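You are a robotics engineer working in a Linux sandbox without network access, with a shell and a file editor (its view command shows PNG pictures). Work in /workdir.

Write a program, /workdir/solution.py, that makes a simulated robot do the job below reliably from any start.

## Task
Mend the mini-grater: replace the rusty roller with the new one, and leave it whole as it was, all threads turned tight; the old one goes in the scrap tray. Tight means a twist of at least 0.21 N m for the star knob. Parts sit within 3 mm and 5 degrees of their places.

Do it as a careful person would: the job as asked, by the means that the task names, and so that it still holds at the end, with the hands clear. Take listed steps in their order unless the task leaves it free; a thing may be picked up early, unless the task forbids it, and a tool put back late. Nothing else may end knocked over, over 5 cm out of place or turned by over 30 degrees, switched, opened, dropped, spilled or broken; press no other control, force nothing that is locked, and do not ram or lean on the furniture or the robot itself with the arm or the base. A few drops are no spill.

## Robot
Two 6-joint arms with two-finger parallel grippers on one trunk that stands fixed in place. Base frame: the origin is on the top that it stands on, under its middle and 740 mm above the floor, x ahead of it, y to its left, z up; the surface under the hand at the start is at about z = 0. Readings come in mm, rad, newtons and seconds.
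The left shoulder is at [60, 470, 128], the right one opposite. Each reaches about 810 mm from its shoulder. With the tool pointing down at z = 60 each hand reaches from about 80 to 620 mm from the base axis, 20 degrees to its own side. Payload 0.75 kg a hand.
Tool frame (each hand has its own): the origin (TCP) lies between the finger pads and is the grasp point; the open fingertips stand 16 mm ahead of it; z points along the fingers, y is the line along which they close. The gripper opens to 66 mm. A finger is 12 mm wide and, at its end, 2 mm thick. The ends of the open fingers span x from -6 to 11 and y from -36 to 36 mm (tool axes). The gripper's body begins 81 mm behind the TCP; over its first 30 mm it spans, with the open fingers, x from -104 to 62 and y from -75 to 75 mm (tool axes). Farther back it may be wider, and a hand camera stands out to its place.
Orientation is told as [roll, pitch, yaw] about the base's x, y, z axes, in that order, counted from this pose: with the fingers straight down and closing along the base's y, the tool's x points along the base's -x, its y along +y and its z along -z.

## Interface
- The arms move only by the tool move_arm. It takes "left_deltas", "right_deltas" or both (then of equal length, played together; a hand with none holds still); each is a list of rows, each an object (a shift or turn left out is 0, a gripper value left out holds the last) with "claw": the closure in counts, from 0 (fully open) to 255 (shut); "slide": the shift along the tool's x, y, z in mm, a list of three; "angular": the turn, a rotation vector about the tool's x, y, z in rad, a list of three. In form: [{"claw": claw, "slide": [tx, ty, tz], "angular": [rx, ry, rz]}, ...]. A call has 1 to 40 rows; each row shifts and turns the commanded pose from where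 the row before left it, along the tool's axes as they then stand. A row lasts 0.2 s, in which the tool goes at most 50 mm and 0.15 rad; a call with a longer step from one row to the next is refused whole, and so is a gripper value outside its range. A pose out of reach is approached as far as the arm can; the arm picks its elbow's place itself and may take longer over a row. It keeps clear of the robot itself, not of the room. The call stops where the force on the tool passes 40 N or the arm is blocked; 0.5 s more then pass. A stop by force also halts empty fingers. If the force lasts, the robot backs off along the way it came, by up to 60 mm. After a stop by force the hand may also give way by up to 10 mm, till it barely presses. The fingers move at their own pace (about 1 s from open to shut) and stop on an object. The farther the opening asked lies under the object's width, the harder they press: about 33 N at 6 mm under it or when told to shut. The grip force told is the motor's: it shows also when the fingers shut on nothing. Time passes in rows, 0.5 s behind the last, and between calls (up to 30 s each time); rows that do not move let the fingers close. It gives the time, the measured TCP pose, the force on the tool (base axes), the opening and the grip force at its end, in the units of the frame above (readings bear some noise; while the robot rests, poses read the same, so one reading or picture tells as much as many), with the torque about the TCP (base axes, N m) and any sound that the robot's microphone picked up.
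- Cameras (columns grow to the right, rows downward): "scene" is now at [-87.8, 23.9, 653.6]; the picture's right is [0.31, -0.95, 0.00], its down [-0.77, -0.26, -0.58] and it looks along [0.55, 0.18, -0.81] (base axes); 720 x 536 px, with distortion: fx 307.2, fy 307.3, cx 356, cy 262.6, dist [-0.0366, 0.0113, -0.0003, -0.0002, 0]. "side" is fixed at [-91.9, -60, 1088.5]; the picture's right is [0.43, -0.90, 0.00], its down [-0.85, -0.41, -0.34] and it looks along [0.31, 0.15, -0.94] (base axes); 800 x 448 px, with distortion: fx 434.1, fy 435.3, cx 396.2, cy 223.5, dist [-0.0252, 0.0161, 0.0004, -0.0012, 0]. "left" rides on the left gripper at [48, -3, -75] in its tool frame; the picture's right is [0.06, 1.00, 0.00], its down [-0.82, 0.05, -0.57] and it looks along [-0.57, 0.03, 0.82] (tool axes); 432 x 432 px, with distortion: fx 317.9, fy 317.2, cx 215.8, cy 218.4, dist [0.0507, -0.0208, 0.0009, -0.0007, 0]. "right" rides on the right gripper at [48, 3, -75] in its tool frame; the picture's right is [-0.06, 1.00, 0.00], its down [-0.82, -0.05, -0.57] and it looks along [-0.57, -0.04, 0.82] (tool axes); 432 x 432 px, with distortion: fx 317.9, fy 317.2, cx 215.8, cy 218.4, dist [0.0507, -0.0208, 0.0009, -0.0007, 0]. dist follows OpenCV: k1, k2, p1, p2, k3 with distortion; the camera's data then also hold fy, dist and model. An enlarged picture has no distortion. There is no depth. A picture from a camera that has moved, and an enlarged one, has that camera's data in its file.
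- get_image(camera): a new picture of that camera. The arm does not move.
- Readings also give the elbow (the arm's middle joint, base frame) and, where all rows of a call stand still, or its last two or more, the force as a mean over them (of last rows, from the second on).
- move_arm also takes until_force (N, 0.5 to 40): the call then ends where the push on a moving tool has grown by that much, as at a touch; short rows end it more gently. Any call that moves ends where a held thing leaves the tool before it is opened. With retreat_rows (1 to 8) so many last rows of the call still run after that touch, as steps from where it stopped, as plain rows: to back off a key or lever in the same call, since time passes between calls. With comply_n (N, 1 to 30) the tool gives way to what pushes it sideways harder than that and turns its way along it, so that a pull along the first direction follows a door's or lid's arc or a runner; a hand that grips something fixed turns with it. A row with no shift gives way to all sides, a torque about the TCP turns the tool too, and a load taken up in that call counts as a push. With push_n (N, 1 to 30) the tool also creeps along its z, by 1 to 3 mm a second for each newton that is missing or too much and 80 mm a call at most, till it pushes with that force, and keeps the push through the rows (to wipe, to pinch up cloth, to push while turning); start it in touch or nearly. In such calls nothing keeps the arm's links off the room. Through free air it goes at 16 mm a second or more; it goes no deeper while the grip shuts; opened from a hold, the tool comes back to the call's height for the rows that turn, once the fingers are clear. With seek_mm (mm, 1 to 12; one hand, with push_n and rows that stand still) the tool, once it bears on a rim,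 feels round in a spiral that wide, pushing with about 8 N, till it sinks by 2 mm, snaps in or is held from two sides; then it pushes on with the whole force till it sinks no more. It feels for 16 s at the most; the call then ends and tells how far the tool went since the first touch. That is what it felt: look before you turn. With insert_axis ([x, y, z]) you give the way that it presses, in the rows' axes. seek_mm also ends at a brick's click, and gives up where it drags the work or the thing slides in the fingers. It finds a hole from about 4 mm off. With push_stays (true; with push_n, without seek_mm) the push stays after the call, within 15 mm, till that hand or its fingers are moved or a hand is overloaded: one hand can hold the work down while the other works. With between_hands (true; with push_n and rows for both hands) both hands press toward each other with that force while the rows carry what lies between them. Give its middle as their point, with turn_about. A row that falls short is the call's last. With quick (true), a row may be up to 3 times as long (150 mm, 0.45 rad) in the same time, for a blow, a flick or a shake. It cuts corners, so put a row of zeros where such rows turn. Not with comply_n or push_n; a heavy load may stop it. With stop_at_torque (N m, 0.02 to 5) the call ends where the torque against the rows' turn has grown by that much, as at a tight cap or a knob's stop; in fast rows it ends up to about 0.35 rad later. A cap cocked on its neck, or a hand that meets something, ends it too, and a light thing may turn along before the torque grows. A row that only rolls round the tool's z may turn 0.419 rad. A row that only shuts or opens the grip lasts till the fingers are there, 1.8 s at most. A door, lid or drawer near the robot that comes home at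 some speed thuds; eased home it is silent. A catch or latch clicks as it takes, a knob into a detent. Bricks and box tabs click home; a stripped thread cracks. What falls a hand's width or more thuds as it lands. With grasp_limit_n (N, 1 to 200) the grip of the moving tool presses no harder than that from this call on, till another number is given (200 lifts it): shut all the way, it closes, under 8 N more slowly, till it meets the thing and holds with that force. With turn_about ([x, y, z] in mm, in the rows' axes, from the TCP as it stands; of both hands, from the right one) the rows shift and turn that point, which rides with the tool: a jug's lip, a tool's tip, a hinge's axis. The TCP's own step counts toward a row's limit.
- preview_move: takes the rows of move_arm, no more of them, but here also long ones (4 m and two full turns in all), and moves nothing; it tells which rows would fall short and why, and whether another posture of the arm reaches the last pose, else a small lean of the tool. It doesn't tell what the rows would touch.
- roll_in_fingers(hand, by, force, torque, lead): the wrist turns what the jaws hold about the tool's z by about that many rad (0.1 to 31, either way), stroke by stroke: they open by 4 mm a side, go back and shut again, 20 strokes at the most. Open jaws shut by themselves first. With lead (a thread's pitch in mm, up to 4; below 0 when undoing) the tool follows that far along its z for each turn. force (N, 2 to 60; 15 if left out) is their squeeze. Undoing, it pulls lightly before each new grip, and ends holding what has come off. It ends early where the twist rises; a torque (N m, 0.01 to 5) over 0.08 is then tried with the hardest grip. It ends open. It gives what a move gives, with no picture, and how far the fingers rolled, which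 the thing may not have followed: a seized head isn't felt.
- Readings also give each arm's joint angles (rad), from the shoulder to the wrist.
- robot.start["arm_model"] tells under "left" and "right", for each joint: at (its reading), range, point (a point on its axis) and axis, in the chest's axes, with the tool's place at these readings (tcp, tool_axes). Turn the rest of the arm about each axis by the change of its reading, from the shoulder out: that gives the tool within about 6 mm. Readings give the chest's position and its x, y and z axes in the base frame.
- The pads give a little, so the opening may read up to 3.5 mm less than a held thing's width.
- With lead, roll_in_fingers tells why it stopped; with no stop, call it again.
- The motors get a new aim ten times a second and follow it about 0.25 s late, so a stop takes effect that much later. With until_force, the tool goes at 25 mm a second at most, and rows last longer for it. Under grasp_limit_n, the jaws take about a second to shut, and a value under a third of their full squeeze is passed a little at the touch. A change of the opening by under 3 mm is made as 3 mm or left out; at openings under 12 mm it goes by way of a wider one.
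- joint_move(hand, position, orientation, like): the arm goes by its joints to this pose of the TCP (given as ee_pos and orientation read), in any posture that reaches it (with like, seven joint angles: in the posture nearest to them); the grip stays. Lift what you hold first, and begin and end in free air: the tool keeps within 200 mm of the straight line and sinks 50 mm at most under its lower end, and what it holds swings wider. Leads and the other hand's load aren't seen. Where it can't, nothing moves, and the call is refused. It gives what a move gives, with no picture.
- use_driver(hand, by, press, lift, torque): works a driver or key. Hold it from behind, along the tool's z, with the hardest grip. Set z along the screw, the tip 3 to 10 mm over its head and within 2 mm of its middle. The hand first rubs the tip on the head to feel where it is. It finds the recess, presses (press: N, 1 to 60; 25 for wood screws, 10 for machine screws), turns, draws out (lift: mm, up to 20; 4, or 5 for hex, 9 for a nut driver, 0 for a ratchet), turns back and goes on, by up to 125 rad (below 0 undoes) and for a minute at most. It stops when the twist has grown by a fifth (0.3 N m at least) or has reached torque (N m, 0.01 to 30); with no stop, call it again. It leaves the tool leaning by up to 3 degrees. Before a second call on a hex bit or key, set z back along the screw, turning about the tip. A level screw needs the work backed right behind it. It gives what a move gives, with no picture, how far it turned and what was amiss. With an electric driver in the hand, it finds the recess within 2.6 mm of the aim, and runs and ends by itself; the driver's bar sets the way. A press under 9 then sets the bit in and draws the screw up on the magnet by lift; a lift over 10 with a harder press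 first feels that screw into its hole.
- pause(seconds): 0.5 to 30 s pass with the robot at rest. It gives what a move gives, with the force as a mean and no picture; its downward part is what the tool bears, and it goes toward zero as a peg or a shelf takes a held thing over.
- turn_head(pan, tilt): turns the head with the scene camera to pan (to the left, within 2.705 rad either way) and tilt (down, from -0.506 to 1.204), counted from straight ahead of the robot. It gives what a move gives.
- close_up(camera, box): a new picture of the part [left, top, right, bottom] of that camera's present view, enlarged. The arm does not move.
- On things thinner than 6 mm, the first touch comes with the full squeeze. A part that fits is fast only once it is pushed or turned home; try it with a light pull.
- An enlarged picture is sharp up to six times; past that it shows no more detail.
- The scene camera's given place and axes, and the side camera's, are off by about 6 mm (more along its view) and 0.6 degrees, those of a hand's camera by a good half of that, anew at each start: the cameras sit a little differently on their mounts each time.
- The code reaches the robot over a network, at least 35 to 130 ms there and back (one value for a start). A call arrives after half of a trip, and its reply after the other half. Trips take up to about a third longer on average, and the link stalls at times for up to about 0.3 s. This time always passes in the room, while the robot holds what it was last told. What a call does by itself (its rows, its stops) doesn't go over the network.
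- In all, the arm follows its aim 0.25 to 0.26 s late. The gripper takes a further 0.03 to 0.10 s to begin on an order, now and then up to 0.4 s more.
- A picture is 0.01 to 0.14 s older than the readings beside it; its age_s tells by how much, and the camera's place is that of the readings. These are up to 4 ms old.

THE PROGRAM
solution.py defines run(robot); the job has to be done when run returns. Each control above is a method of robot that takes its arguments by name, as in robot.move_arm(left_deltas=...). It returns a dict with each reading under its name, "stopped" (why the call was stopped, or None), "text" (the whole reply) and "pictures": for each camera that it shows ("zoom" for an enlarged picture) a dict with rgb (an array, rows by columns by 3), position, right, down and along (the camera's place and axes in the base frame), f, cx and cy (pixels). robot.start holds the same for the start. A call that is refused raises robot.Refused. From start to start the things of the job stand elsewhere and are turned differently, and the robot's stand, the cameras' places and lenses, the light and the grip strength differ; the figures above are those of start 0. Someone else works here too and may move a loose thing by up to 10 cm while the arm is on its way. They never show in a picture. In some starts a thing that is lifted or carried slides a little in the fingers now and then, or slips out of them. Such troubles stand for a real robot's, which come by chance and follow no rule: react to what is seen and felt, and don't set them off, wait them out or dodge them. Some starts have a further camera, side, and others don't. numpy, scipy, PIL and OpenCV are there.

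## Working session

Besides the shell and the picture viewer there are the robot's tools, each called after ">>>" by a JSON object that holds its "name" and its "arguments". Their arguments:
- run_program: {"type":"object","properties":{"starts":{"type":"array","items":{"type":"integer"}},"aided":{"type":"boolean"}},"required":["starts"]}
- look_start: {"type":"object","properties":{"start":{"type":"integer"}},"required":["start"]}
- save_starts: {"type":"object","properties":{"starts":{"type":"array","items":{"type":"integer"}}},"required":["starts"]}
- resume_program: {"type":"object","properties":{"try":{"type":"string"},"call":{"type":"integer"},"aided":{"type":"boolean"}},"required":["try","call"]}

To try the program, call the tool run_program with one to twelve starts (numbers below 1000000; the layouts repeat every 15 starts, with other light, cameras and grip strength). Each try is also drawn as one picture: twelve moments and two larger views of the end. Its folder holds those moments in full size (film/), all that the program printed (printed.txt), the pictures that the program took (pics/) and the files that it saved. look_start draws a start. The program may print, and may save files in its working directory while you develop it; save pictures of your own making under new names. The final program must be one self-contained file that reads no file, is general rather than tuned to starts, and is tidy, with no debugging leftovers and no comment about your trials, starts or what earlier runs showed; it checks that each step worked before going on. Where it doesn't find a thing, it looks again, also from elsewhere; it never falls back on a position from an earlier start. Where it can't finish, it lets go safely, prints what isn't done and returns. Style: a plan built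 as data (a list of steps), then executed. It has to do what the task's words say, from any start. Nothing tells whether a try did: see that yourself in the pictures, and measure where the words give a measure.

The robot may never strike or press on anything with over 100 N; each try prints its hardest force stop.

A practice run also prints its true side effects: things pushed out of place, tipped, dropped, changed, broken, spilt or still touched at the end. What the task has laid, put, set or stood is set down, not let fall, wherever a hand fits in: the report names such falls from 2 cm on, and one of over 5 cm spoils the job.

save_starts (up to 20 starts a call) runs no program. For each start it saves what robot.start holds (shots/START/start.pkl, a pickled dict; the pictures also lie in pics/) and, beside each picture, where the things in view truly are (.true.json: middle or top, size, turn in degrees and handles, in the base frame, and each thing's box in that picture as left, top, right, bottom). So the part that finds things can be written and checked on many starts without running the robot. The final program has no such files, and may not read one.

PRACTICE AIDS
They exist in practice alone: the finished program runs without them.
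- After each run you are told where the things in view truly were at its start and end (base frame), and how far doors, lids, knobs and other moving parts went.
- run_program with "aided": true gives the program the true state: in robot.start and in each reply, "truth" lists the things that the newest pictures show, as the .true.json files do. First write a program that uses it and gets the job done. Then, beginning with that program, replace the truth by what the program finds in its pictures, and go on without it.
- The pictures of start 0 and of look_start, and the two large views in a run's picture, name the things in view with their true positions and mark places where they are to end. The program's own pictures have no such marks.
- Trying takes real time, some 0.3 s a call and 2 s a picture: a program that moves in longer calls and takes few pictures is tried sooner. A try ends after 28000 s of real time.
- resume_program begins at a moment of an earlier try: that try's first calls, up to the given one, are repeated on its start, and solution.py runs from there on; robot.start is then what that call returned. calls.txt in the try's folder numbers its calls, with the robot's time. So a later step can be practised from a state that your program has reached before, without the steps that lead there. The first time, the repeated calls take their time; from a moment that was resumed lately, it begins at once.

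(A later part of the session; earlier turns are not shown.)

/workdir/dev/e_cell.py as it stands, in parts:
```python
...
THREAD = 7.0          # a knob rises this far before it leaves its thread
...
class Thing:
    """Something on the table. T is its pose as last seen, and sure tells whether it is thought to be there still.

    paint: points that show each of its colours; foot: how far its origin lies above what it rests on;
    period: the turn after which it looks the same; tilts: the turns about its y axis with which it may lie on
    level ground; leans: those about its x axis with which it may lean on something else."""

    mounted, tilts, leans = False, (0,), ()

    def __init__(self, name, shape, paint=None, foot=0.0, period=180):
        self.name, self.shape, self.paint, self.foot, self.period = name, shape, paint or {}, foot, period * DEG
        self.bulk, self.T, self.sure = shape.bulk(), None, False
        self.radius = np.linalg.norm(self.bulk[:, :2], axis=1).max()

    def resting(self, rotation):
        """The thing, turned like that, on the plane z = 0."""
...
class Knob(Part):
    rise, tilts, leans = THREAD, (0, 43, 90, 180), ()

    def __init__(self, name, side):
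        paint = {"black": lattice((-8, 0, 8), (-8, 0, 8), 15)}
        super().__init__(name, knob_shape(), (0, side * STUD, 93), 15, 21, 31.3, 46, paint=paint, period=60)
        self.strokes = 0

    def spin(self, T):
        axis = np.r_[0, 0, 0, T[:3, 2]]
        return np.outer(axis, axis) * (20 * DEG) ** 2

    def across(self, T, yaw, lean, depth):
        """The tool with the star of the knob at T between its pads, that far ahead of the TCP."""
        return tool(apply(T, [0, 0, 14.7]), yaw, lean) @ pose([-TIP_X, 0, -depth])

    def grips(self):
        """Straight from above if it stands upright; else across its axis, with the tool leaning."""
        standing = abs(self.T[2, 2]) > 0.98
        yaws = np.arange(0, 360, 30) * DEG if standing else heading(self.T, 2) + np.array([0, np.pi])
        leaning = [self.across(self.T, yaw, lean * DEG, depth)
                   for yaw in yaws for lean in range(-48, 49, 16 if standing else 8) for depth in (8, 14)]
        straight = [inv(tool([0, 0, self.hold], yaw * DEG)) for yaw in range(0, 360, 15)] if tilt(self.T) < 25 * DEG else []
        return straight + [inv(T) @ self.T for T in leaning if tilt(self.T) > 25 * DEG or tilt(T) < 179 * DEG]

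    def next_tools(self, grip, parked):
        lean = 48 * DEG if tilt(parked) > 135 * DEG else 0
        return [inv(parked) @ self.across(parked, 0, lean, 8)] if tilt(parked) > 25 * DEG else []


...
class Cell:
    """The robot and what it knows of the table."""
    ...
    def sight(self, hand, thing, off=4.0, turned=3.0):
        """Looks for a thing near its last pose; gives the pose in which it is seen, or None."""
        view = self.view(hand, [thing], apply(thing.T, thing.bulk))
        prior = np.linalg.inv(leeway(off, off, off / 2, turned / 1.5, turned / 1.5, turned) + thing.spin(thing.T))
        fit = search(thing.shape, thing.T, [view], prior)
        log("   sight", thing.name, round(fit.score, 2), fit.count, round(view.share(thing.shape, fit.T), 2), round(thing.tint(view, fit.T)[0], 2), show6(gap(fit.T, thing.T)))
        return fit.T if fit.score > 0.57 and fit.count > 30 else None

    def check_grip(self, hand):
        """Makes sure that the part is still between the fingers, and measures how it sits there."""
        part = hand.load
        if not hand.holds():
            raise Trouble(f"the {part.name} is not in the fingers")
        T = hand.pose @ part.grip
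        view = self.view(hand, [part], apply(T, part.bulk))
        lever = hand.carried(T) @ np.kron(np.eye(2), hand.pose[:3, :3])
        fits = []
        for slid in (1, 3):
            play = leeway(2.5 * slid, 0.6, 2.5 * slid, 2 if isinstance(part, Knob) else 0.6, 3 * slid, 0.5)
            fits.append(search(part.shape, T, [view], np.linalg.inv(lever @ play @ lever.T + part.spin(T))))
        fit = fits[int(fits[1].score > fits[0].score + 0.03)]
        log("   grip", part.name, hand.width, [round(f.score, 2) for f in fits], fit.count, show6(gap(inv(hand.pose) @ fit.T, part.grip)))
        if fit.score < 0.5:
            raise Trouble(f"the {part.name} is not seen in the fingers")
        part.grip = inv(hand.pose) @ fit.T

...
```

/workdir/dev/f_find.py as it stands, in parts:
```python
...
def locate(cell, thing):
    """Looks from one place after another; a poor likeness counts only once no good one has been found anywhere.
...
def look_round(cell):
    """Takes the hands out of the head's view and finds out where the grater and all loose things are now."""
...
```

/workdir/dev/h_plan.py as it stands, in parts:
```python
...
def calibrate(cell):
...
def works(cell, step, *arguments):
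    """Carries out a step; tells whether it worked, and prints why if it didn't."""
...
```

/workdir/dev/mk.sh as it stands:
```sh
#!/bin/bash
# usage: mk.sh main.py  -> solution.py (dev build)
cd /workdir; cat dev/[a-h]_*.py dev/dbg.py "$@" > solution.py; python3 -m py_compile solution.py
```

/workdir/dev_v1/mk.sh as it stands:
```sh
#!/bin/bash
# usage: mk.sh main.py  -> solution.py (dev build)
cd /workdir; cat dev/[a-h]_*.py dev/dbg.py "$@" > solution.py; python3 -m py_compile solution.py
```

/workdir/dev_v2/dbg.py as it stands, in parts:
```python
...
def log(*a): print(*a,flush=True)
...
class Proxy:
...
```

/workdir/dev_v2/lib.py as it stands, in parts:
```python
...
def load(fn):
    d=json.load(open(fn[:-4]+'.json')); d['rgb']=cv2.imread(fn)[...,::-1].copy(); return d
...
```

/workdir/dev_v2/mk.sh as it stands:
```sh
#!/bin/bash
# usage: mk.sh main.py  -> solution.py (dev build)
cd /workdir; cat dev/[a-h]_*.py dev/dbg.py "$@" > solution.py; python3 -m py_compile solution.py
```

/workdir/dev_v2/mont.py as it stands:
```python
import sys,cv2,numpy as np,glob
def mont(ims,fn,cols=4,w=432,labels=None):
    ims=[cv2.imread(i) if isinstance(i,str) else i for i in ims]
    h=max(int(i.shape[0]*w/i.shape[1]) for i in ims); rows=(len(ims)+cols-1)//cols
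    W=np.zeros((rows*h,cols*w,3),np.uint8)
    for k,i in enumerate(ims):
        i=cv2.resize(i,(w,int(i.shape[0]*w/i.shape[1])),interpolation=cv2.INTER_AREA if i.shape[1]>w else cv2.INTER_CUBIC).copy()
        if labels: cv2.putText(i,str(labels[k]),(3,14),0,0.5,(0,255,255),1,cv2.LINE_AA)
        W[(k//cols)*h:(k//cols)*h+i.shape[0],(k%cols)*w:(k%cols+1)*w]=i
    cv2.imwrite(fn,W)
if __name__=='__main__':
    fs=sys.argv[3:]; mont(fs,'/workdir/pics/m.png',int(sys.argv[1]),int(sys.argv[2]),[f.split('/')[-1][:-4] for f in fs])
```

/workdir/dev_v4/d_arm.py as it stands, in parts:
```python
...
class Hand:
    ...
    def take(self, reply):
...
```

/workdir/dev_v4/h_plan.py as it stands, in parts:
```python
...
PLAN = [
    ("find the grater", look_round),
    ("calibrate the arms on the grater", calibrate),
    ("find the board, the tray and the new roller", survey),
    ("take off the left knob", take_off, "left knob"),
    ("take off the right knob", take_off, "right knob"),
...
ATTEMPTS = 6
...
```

```bash
cd /workdir; cat > dev/y6.py <<'E'
def run(robot):
    real=robot.start; robot=Proxy(robot); robot.start=pickle.load(open('/workdir/shots/229/start.pkl','rb')); cell=Cell(robot)
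    for h in cell.hands: h.take(real); h.aim=h.read.copy()
    P=cell.parts; P['new roller'].mounted=True; P['rusty roller'].mounted=False; P['right knob'].mounted=False
    look_round(cell); calibrate(cell); look_round(cell)
    for t in (cell.board,cell.tray,P['right knob'],P['rusty roller']): locate(cell,t); log(t.name,t.T[:3,3])
    for label,step,*args in PLAN[13:]:
        ok=any((attempt==0 or works(cell,recover)) and works(cell,step,*args) for attempt in range(ATTEMPTS)); log('==',label,ok)
    locate(cell,cell.rest); log(cell.rest.T[:3,3])
    log('\n'*3+' '*2600+'end')
E
dev/mk.sh dev/y6.py
```

```text
(no output)
```

>>> {"name": "resume_program", "arguments": {"try": "045_start229", "call": 687}}

```text
start 229: the program ran to its end; ended at 1664 s after 178 calls; force stops 6, the hardest at 60 N; side effects: none; picture: runs/047_start229/film.png
truly, at the start (base frame, mm): new roller middle [222.0, -342.0, 36.0], turned 38.0 degrees; red bearing clamp middle [265.0, -80.0, 86.0], turned -90.0 degrees; steel hopper middle [265.0, -80.0, 128.0], turned -90.0 degrees; star knob middle [265.0, 8.0, 104.0], turned -90.0 degrees; star knob middle [265.0, -168.0, 104.0], turned -90.0 degrees; rusty roller middle [266.0, -80.0, 74.0], turned -90.0 degrees; scrap tray top [245.0, 190.0, 16.0], turned -90.0 degrees; green grater frame middle [307.0, -80.0, 60.0], turned -90.0 degrees; roller rest middle [265.0, -330.0, 29.0], turned -90.0 degrees; beige work board middle [335.0, -80.0, 6.0], turned -90.0 degrees; scrap tray middle [245.0, 190.0, 25.0], turned -90.0 degrees
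truly, at the end (base frame, mm): new roller middle [263.0, -82.0, 74.0], turned -90.0 degrees; red bearing clamp middle [262.0, -82.0, 85.0], turned -90.0 degrees; steel hopper middle [262.0, -81.0, 128.0], turned -90.0 degrees; star knob middle [263.0, 7.0, 104.0], turned 67.0 degrees; star knob middle [263.0, -169.0, 104.0], turned -29.0 degrees; rusty roller middle [248.0, 189.0, 37.0], turned -90.0 degrees; scrap tray top [244.0, 189.0, 16.0], turned -90.0 degrees; roller rest middle [270.0, -319.0, 29.0], turned -93.0 degrees; scrap tray middle [244.0, 189.0, 25.0], turned -90.0 degrees; green grater frame middle [306.0, -81.0, 60.0], turned -90.0 degrees; beige work board middle [334.0, -81.0, 6.0], turned -90.0 degrees; grater leaflet middle [632.0, 172.0, 133.0], turned -90.0 degrees
                                                                                                                                                                                                                                                                                                                                                                                                                                                                                                                                                                                                                                                                                                                                                                                                                                                                                                                                                                                                                                                                                                                                                                                                                                                                                                                                                                                                                                                                                                                                                                                                                                                          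                                                                                                                                                                                                                                                                                                                                                                                                                                                                                                                                                                                                                                                                                                                                                                                                                                                                                                                                      end
```

```bash
cd /workdir; ls runs | tail -3; grep -v "bearings\|mount" runs/047_start229/printed.txt | cut -c1-200 | head -70
```

```text
045_start234
045_start235
047_start229
   find grater [1.09 1.08 1.08 0.55 0.4 ] [   1.07    0.81 1261.      1.03] [   1.07    0.81 1261.      1.03]
   travel left [304.5 345.5 279.1] [330. 260. 200.]
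   travel left [329.8 259.4 201.4] [237.71 120.11 240.  ]
   travel left [233.3  104.15 243.05] [257.87 150.   200.  ]
   travel left [252.75 149.58 202.05] [257.71 120.   200.  ]
   travel left [257.58 120.92 198.56] [300. 330. 280.]
   travel right [ 312.6 -321.7  279.2] [ 330. -260.  200.]
   travel right [ 328.2 -257.8  199.8] [ 236.02 -192.28  240.  ]
   travel right [ 223.21 -202.75  242.79] [ 255.86 -222.39  200.  ]
   travel right [ 257.91 -223.49  198.15] [ 256.02 -192.39  200.  ]
   travel right [ 255.43 -193.04  199.38] [ 300. -330.  280.]
   grater 0.83 [ 0.02 -0.02 -0.01 -0.01 -0.01  0.01]
   find board [1.18 1.17 1.15 0.87 0.83] [  0.99   0.78 405.     0.47] [  0.99   0.78 405.     0.44]
board [326.99 -92.19  12.11]
   find tray [1.03 0.66 0.57 0.55 0.39] [  1.04   0.98 140.     1.57]
tray [240.58 179.99  12.49]
   find right knob [1.15 1.15 1.13 1.13 1.12] [  0.86   0.52 159.    34.48] [  1.21   0.93 133.     2.02] [  0.91   0.58 157.    33.76] [  0.98   0.7  161.    34.1 ] [  0.98   0.7  161.    34.42] [  1
right knob [ 255.25 -270.62    3.81]
   find rusty roller [1.1  1.1  1.09 1.05 1.05] [  1.22   0.89 243.     3.19] [  0.84   0.61 240.     3.79] [  1.21   0.89 243.     2.93] [  0.86   0.63 243.     2.68] [  1.22   0.89 244.     2.64] [ 
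rusty roller [241.18 177.07  40.97]
   grip choice right knob right 3.29 96 0 0 [ 0.  0. 21.]
   travel right [ 300.76 -329.81  279.23] [ 255.25 -270.62   66.45] [ 255.25 -270.62   60.81]
   sight right knob 0.71 125 1.0 0.61 [-0.94  3.65  7.92  0.65  0.7   0.69]
   sight right knob 0.73 125 1.0 0.61 [0.14 1.77 0.55 0.4  1.07 2.05]
Trouble: something is in the right hand's way.
   travel right [ 255.4  -263.93   80.01] [ 300. -330.  280.]
   grater 0.83 [-0.    0.    0.   -0.01 -0.01  0.  ]
   still tray 0.99 140 [-0.04  0.08 -0.02  1.11  1.32  0.08]
   still right knob 0.91 136 [-1.6   2.78 -2.92  0.53  2.5   4.48]
   still rusty roller 0.87 247 [ 0.03  0.02 -0.1   0.02 -0.   -0.06]
   grip choice right knob right 1.69 93 0 0 [ 0.  0. 21.]
   travel right [ 299.32 -329.8   276.33] [ 254.45 -265.2    69.29]
   sight right knob 0.76 126 1.0 0.68 [ 0.4   3.24 -0.38  0.86 -0.93  4.44]
   sight right knob 0.75 126 1.0 0.7 [ 0.05 -0.06  0.01  0.67 -0.54  4.5 ]
   lined up in 0 [-0.15 -0.42 -0.04 -0.02 -0.09]
   draw 0.5,0.4,5.7|-9 0.2,0.1,11.7|-10 0.5,0.6,17.3|-10
   grip right knob 31.2 [0.74, 0.74] 117 [-0.1   0.64 -1.82 -0.54  1.4  -4.53]
   travel right [ 255.54 -260.92   50.5 ] [ 255.54 -260.92   57.59] [ 255.85 -244.59   98.11] [ 256.41 -215.57  136.78] [ 257.08 -181.11  152.47]
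   grip right knob 31.2 [0.6, 0.6] 121 [-0.15 -0.65  0.24  0.45 -0.46 -0.1 ]
   lined up in 1 [-0.8  -0.15  0.14 -0.02 -0.01]
   grip right knob 31.2 [0.62, 0.62] 121 [ 0.05  0.12 -0.12 -0.13  0.18  0.17]
   lined up in 2 [0.07 0.54 0.36 0.1  0.08]
   sink [ 0.6  -0.38  0.25 -0.12 -0.31 -0.15] 0.4
   grip right knob 31.2 [0.57, 0.57] 119 [-0.63 -0.13  1.39 -0.17 -0.42  0.03]
   lower 0.8,1.1,-1.0|14 0.8,0.9,-1.2|15
   sight right knob 0.67 127 1.0 0.66 [ 0.69 -1.44  1.57 -1.93  2.1  -0.11]
== put on the right knob True
   travel right [ 257.94 -182.5   156.18] [ 256.11 -180.4   143.  ]
   lined up in 0 [-0.27  0.1  -0.12 -0.07  0.03]
   stroke 35 19 -0.17 0.025
       19 0.22 1.8
       16 0.31 2.0
       14 0.35 2.0
   sight right knob 0.58 127 1.0 0.73 [ 0.28 -0.67 -0.12 -1.96  1.69  1.91]
== turn the right knob tight True
   travel right [ 255.87 -179.88  147.47] [ 300. -330.  280.]
   grater 0.84 [-0.88 -0.78 -0.03 -0.01 -0.01 -0.05]
   still tray 0.97 140 [-0.91 -0.61  0.33  1.04  1.23  0.12]
   still rusty roller 0.89 247 [-0.54 -0.53 -0.11  0.    0.   -0.05]
   travel left [299.13 330.82 280.82] [300. 330. 280.]
   travel right [ 300.12 -327.96  280.69] [ 300. -330.  280.]
== look the work over with the hands clear True
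   find roller rest [0.99 0.99 0.99 0.99 0.44] [  1.11   0.88 306.     0.31] [  1.11   0.88 306.     0.3 ]
[ 262.49 -331.96    9.33]



                                                                                                                                                                                                        
```

```bash
cd /workdir; python3 - <<'E'
import glob,re,numpy as np,collections
S=collections.defaultdict(list)
for f in sorted(glob.glob('runs/03[5-9]_*/printed.txt')+glob.glob('runs/04[0347]_*/printed.txt')):
    L=open(f).read().split('\n')
    for i,l in enumerate(L):
        m=re.match(r'\s+sight (.*?) ([\d.]+) (\d+) ([\d.]+) ([\d.]+)',l)
        if m:
            k=m.group(1).replace('left ','').replace('right ',''); nxt=L[i+1]
            if k=='knob': k+=' tight' if 'tight' in nxt else ' on' if 'put on' in nxt else ' loose'
            S[k].append((float(m.group(2)),float(m.group(5)),f.split('/')[1]))
        m=re.match(r'\s+grip (.*?) [\d.]+ \[([\d.]+), ([\d.]+)\]',l)
        if m and 'choice' not in l: S['grip '+m.group(1).replace('left ','').replace('right ','')].append((max(float(m.group(2)),float(m.group(3))),0,f.split('/')[1]))
for k,v in S.items(): print(k,len(v),'median',np.median([x[0] for x in v]),sorted(v)[:7])
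E
python3 dev/mont.py 3 400 $(ls runs/047_start229/v*.jpg | tail -12 | head -6); grep -n "def score_of\|score" dev/b_vision.py
```

```text
grip knob 362 median 0.77 [(0.57, 0, '047_start229'), (0.59, 0, '038_start101'), (0.6, 0, '036_start6'), (0.6, 0, '038_start101'), (0.6, 0, '047_start229'), (0.61, 0, '036_start2'), (0.62, 0, '038_start101')]
grip hopper 199 median 0.87 [(0.71, 0, '039_start116'), (0.73, 0, '038_start104'), (0.73, 0, '039_start112'), (0.73, 0, '043_start214'), (0.74, 0, '038_start108'), (0.74, 0, '039_start116'), (0.74, 0, '039_start119')]
grip clamp 201 median 0.96 [(0.77, 0, '039_start118'), (0.8, 0, '036_start4'), (0.8, 0, '039_start118'), (0.81, 0, '036_start4'), (0.82, 0, '036_start2'), (0.82, 0, '036_start4'), (0.82, 0, '039_start118')]
grip rusty roller 64 median 0.7 [(0.57, 0, '036_start4'), (0.59, 0, '043_start214'), (0.62, 0, '038_start101'), (0.62, 0, '038_start101'), (0.63, 0, '036_start4'), (0.63, 0, '038_start100'), (0.63, 0, '039_start123')]
grip new roller 143 median 0.76 [(0.6, 0, '036_start6'), (0.6, 0, '039_start116'), (0.64, 0, '039_start113'), (0.65, 0, '039_start116'), (0.66, 0, '038_start104'), (0.66, 0, '038_start108'), (0.67, 0, '036_start4')]
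knob loose 159 median 0.84 [(0.01, 0.02, '038_start100'), (0.05, 0.02, '038_start109'), (0.19, 0.0, '039_start120'), (0.71, 0.61, '047_start229'), (0.73, 0.61, '047_start229'), (0.74, 0.78, '040_start123'), (0.75, 0.7, '047_start229')]
hopper 106 median 0.96 [(0.34, 0.5, '039_start123'), (0.8, 0.5, '039_start114'), (0.83, 0.5, '039_start118'), (0.84, 0.5, '040_start123'), (0.85, 0.5, '039_start120'), (0.85, 0.5, '043_start214'), (0.86, 0.5, '039_start115')]
clamp 121 median 0.95 [(0.8, 0.4, '039_start116'), (0.83, 0.37, '043_start214'), (0.87, 0.38, '044_start214'), (0.87, 0.41, '038_start110'), (0.87, 0.42, '038_start111'), (0.87, 0.46, '039_start118'), (0.88, 0.42, '039_start119')]
tray 52 median 0.98 [(0.95, 0.0, '038_start103'), (0.95, 0.0, '038_start105'), (0.95, 0.0, '039_start113'), (0.95, 0.0, '039_start113'), (0.95, 0.0, '039_start114'), (0.95, 0.0, '039_start120'), (0.97, 0.0, '038_start103')]
rusty roller 26 median 0.875 [(0.7, 0.36, '039_start117'), (0.72, 0.27, '043_start214'), (0.73, 0.31, '039_start123'), (0.76, 0.25, '038_start109'), (0.76, 0.31, '039_start119'), (0.76, 0.32, '038_start101'), (0.78, 0.35, '039_start112')]
new roller 88 median 0.79 [(0.35, 0.58, '038_start106'), (0.69, 0.54, '038_start108'), (0.69, 0.64, '043_start214'), (0.7, 0.59, '039_start116'), (0.71, 0.44, '039_start116'), (0.71, 0.57, '039_start116'), (0.71, 0.61, '039_start115')]
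knob on 49 median 0.81 [(0.67, 0.66, '047_start229'), (0.69, 0.72, '039_start116'), (0.71, 0.39, '039_start112'), (0.71, 0.82, '043_start214'), (0.72, 0.67, '039_start114'), (0.74, 0.7, '043_start215'), (0.74, 0.72, '043_start215')]
knob tight 49 median 0.77 [(0.58, 0.73, '047_start229'), (0.64, 0.73, '039_start119'), (0.7, 0.49, '039_start114'), (0.7, 0.51, '039_start112'), (0.71, 0.77, '038_start110'), (0.71, 0.82, '038_start100'), (0.71, 0.84, '043_start215')]
242:    """A fitted pose; score is the share of the shape's visible edges that lie on edges of the pictures."""
244:    def __init__(self, T, information, score, count):
245:        self.T, self.information, self.score, self.count = T, information, score, count
251:    information, score, count = prior, 0.0, 0
275:        score = float(np.concatenate(hits).mean()) if hits else 0.0
276:    return Fit(T, information, score, count)
287:    scores = []
295:        scores.append((maps[bins, cells[..., 1], cells[..., 0]] * view.inside(pixels)).mean(1))
296:    return np.concatenate(scores)
305:        scores = sum(rank(shape, T, view, draws @ root.T, blur) for view in views)
306:        draws = draws[np.argsort(-scores)[:tries // 30]]
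318:    return max(fits, key=lambda fit: fit.score - 0.002 * gap(fit.T, T) @ prior @ gap(fit.T, T))
```

View /workdir/pics/m.png

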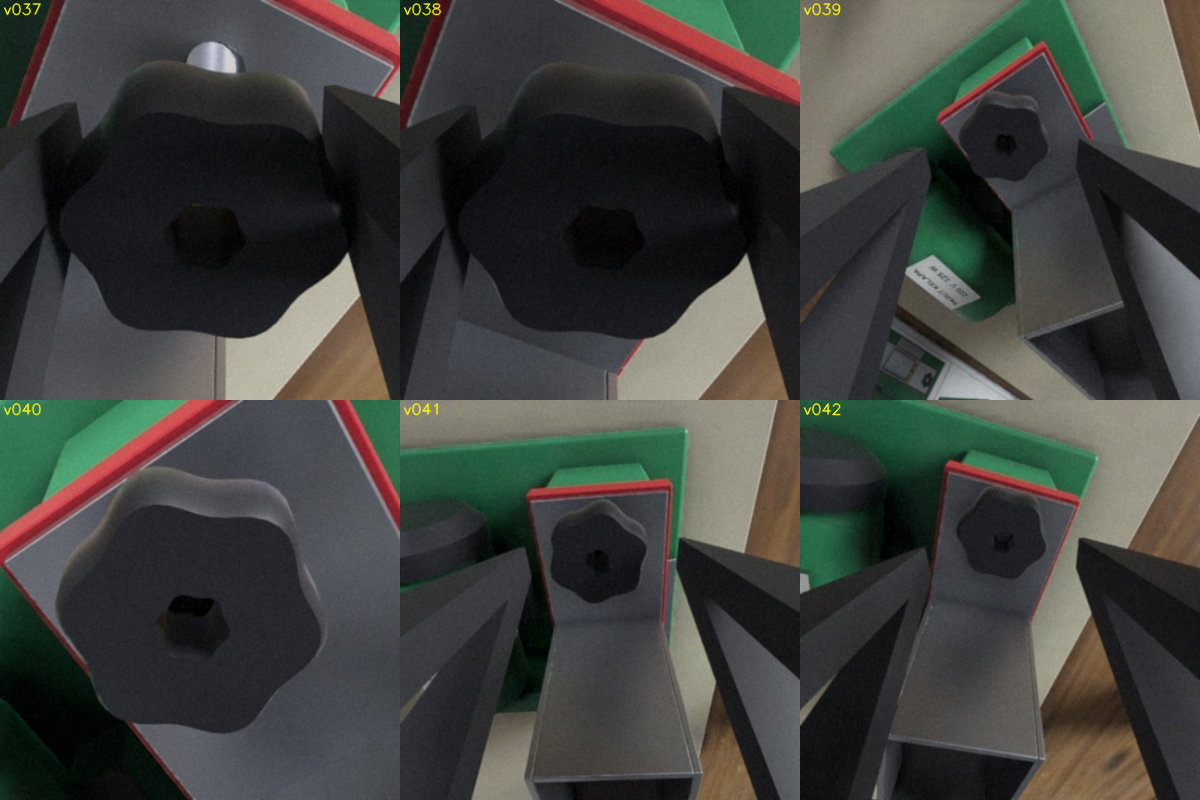

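```bash
cd /workdir; python3 - <<'E'
def sub(fn,a,b):
    s=open(fn).read(); assert s.count(a)==1,(fn,a,s.count(a)); open(fn,'w').write(s.replace(a,b))
e='dev/e_cell.py'
sub(e,'''those about its x axis with which it may lean on something else."""

    mounted, tilts, leans = False, (0,), ()''','''those about its x axis with which it may lean on something else;
    clarity: the share of its edges that a hand's camera must show for it to count as seen."""

    mounted, tilts, leans, clarity = False, (0,), (), 0.57''')
sub(e,'rise, tilts, leans = THREAD, (0, 43, 90, 180), ()','rise, tilts, leans, clarity = THREAD, (0, 43, 90, 180), (), 0.47')
sub(e,'fit.score > 0.57 and fit.count > 30','fit.score > thing.clarity and fit.count > 30')
sub(e,'if fit.score < 0.5:','if fit.score < part.clarity - 0.07:')
E
python3 dev/final.py | grep -v "^unused in"; cp solution.py dev/final_v4.py.txt; diff dev/final_v3.py.txt solution.py | grep -c '^[<>]'; timeout 500 env OMP_NUM_THREADS=1 python3 dev/mock.py plain b 2>&1 | grep -v "grip choice\|^Done" | cut -c1-200
```

```text
undefined set()
unused defs set()
unused attrs set()
long []
2055 lines
48
===== plain
554 {'left knob': [0.0, 0.0, -0.06, -0.0, -0.0], 'right knob': [0.0, 0.0, -0.06, 0.0, 0.0], 'hopper': [0.0, -0.0, 0.0, 0.0, -0.0], 'clamp': [0.0, -0.0, 0.0, -0.0, 0.0], 'rusty roller': [-20.0, 270.0, 
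===== b
*** slip rusty roller
Trouble: the rusty roller slipped out of the fingers.
*** slip right knob
Trouble: the right knob slipped out of the fingers.
616 {'left knob': [0.0, 0.0, -0.06, -0.0, -0.0], 'right knob': [0.0, 0.0, -0.06, 0.0, 0.0], 'hopper': [-0.0, -0.0, -0.0, -0.0, -0.0], 'clamp': [-0.0, -0.0, 0.0, 0.0, 0.0], 'rusty roller': [-20.0, 270.
```

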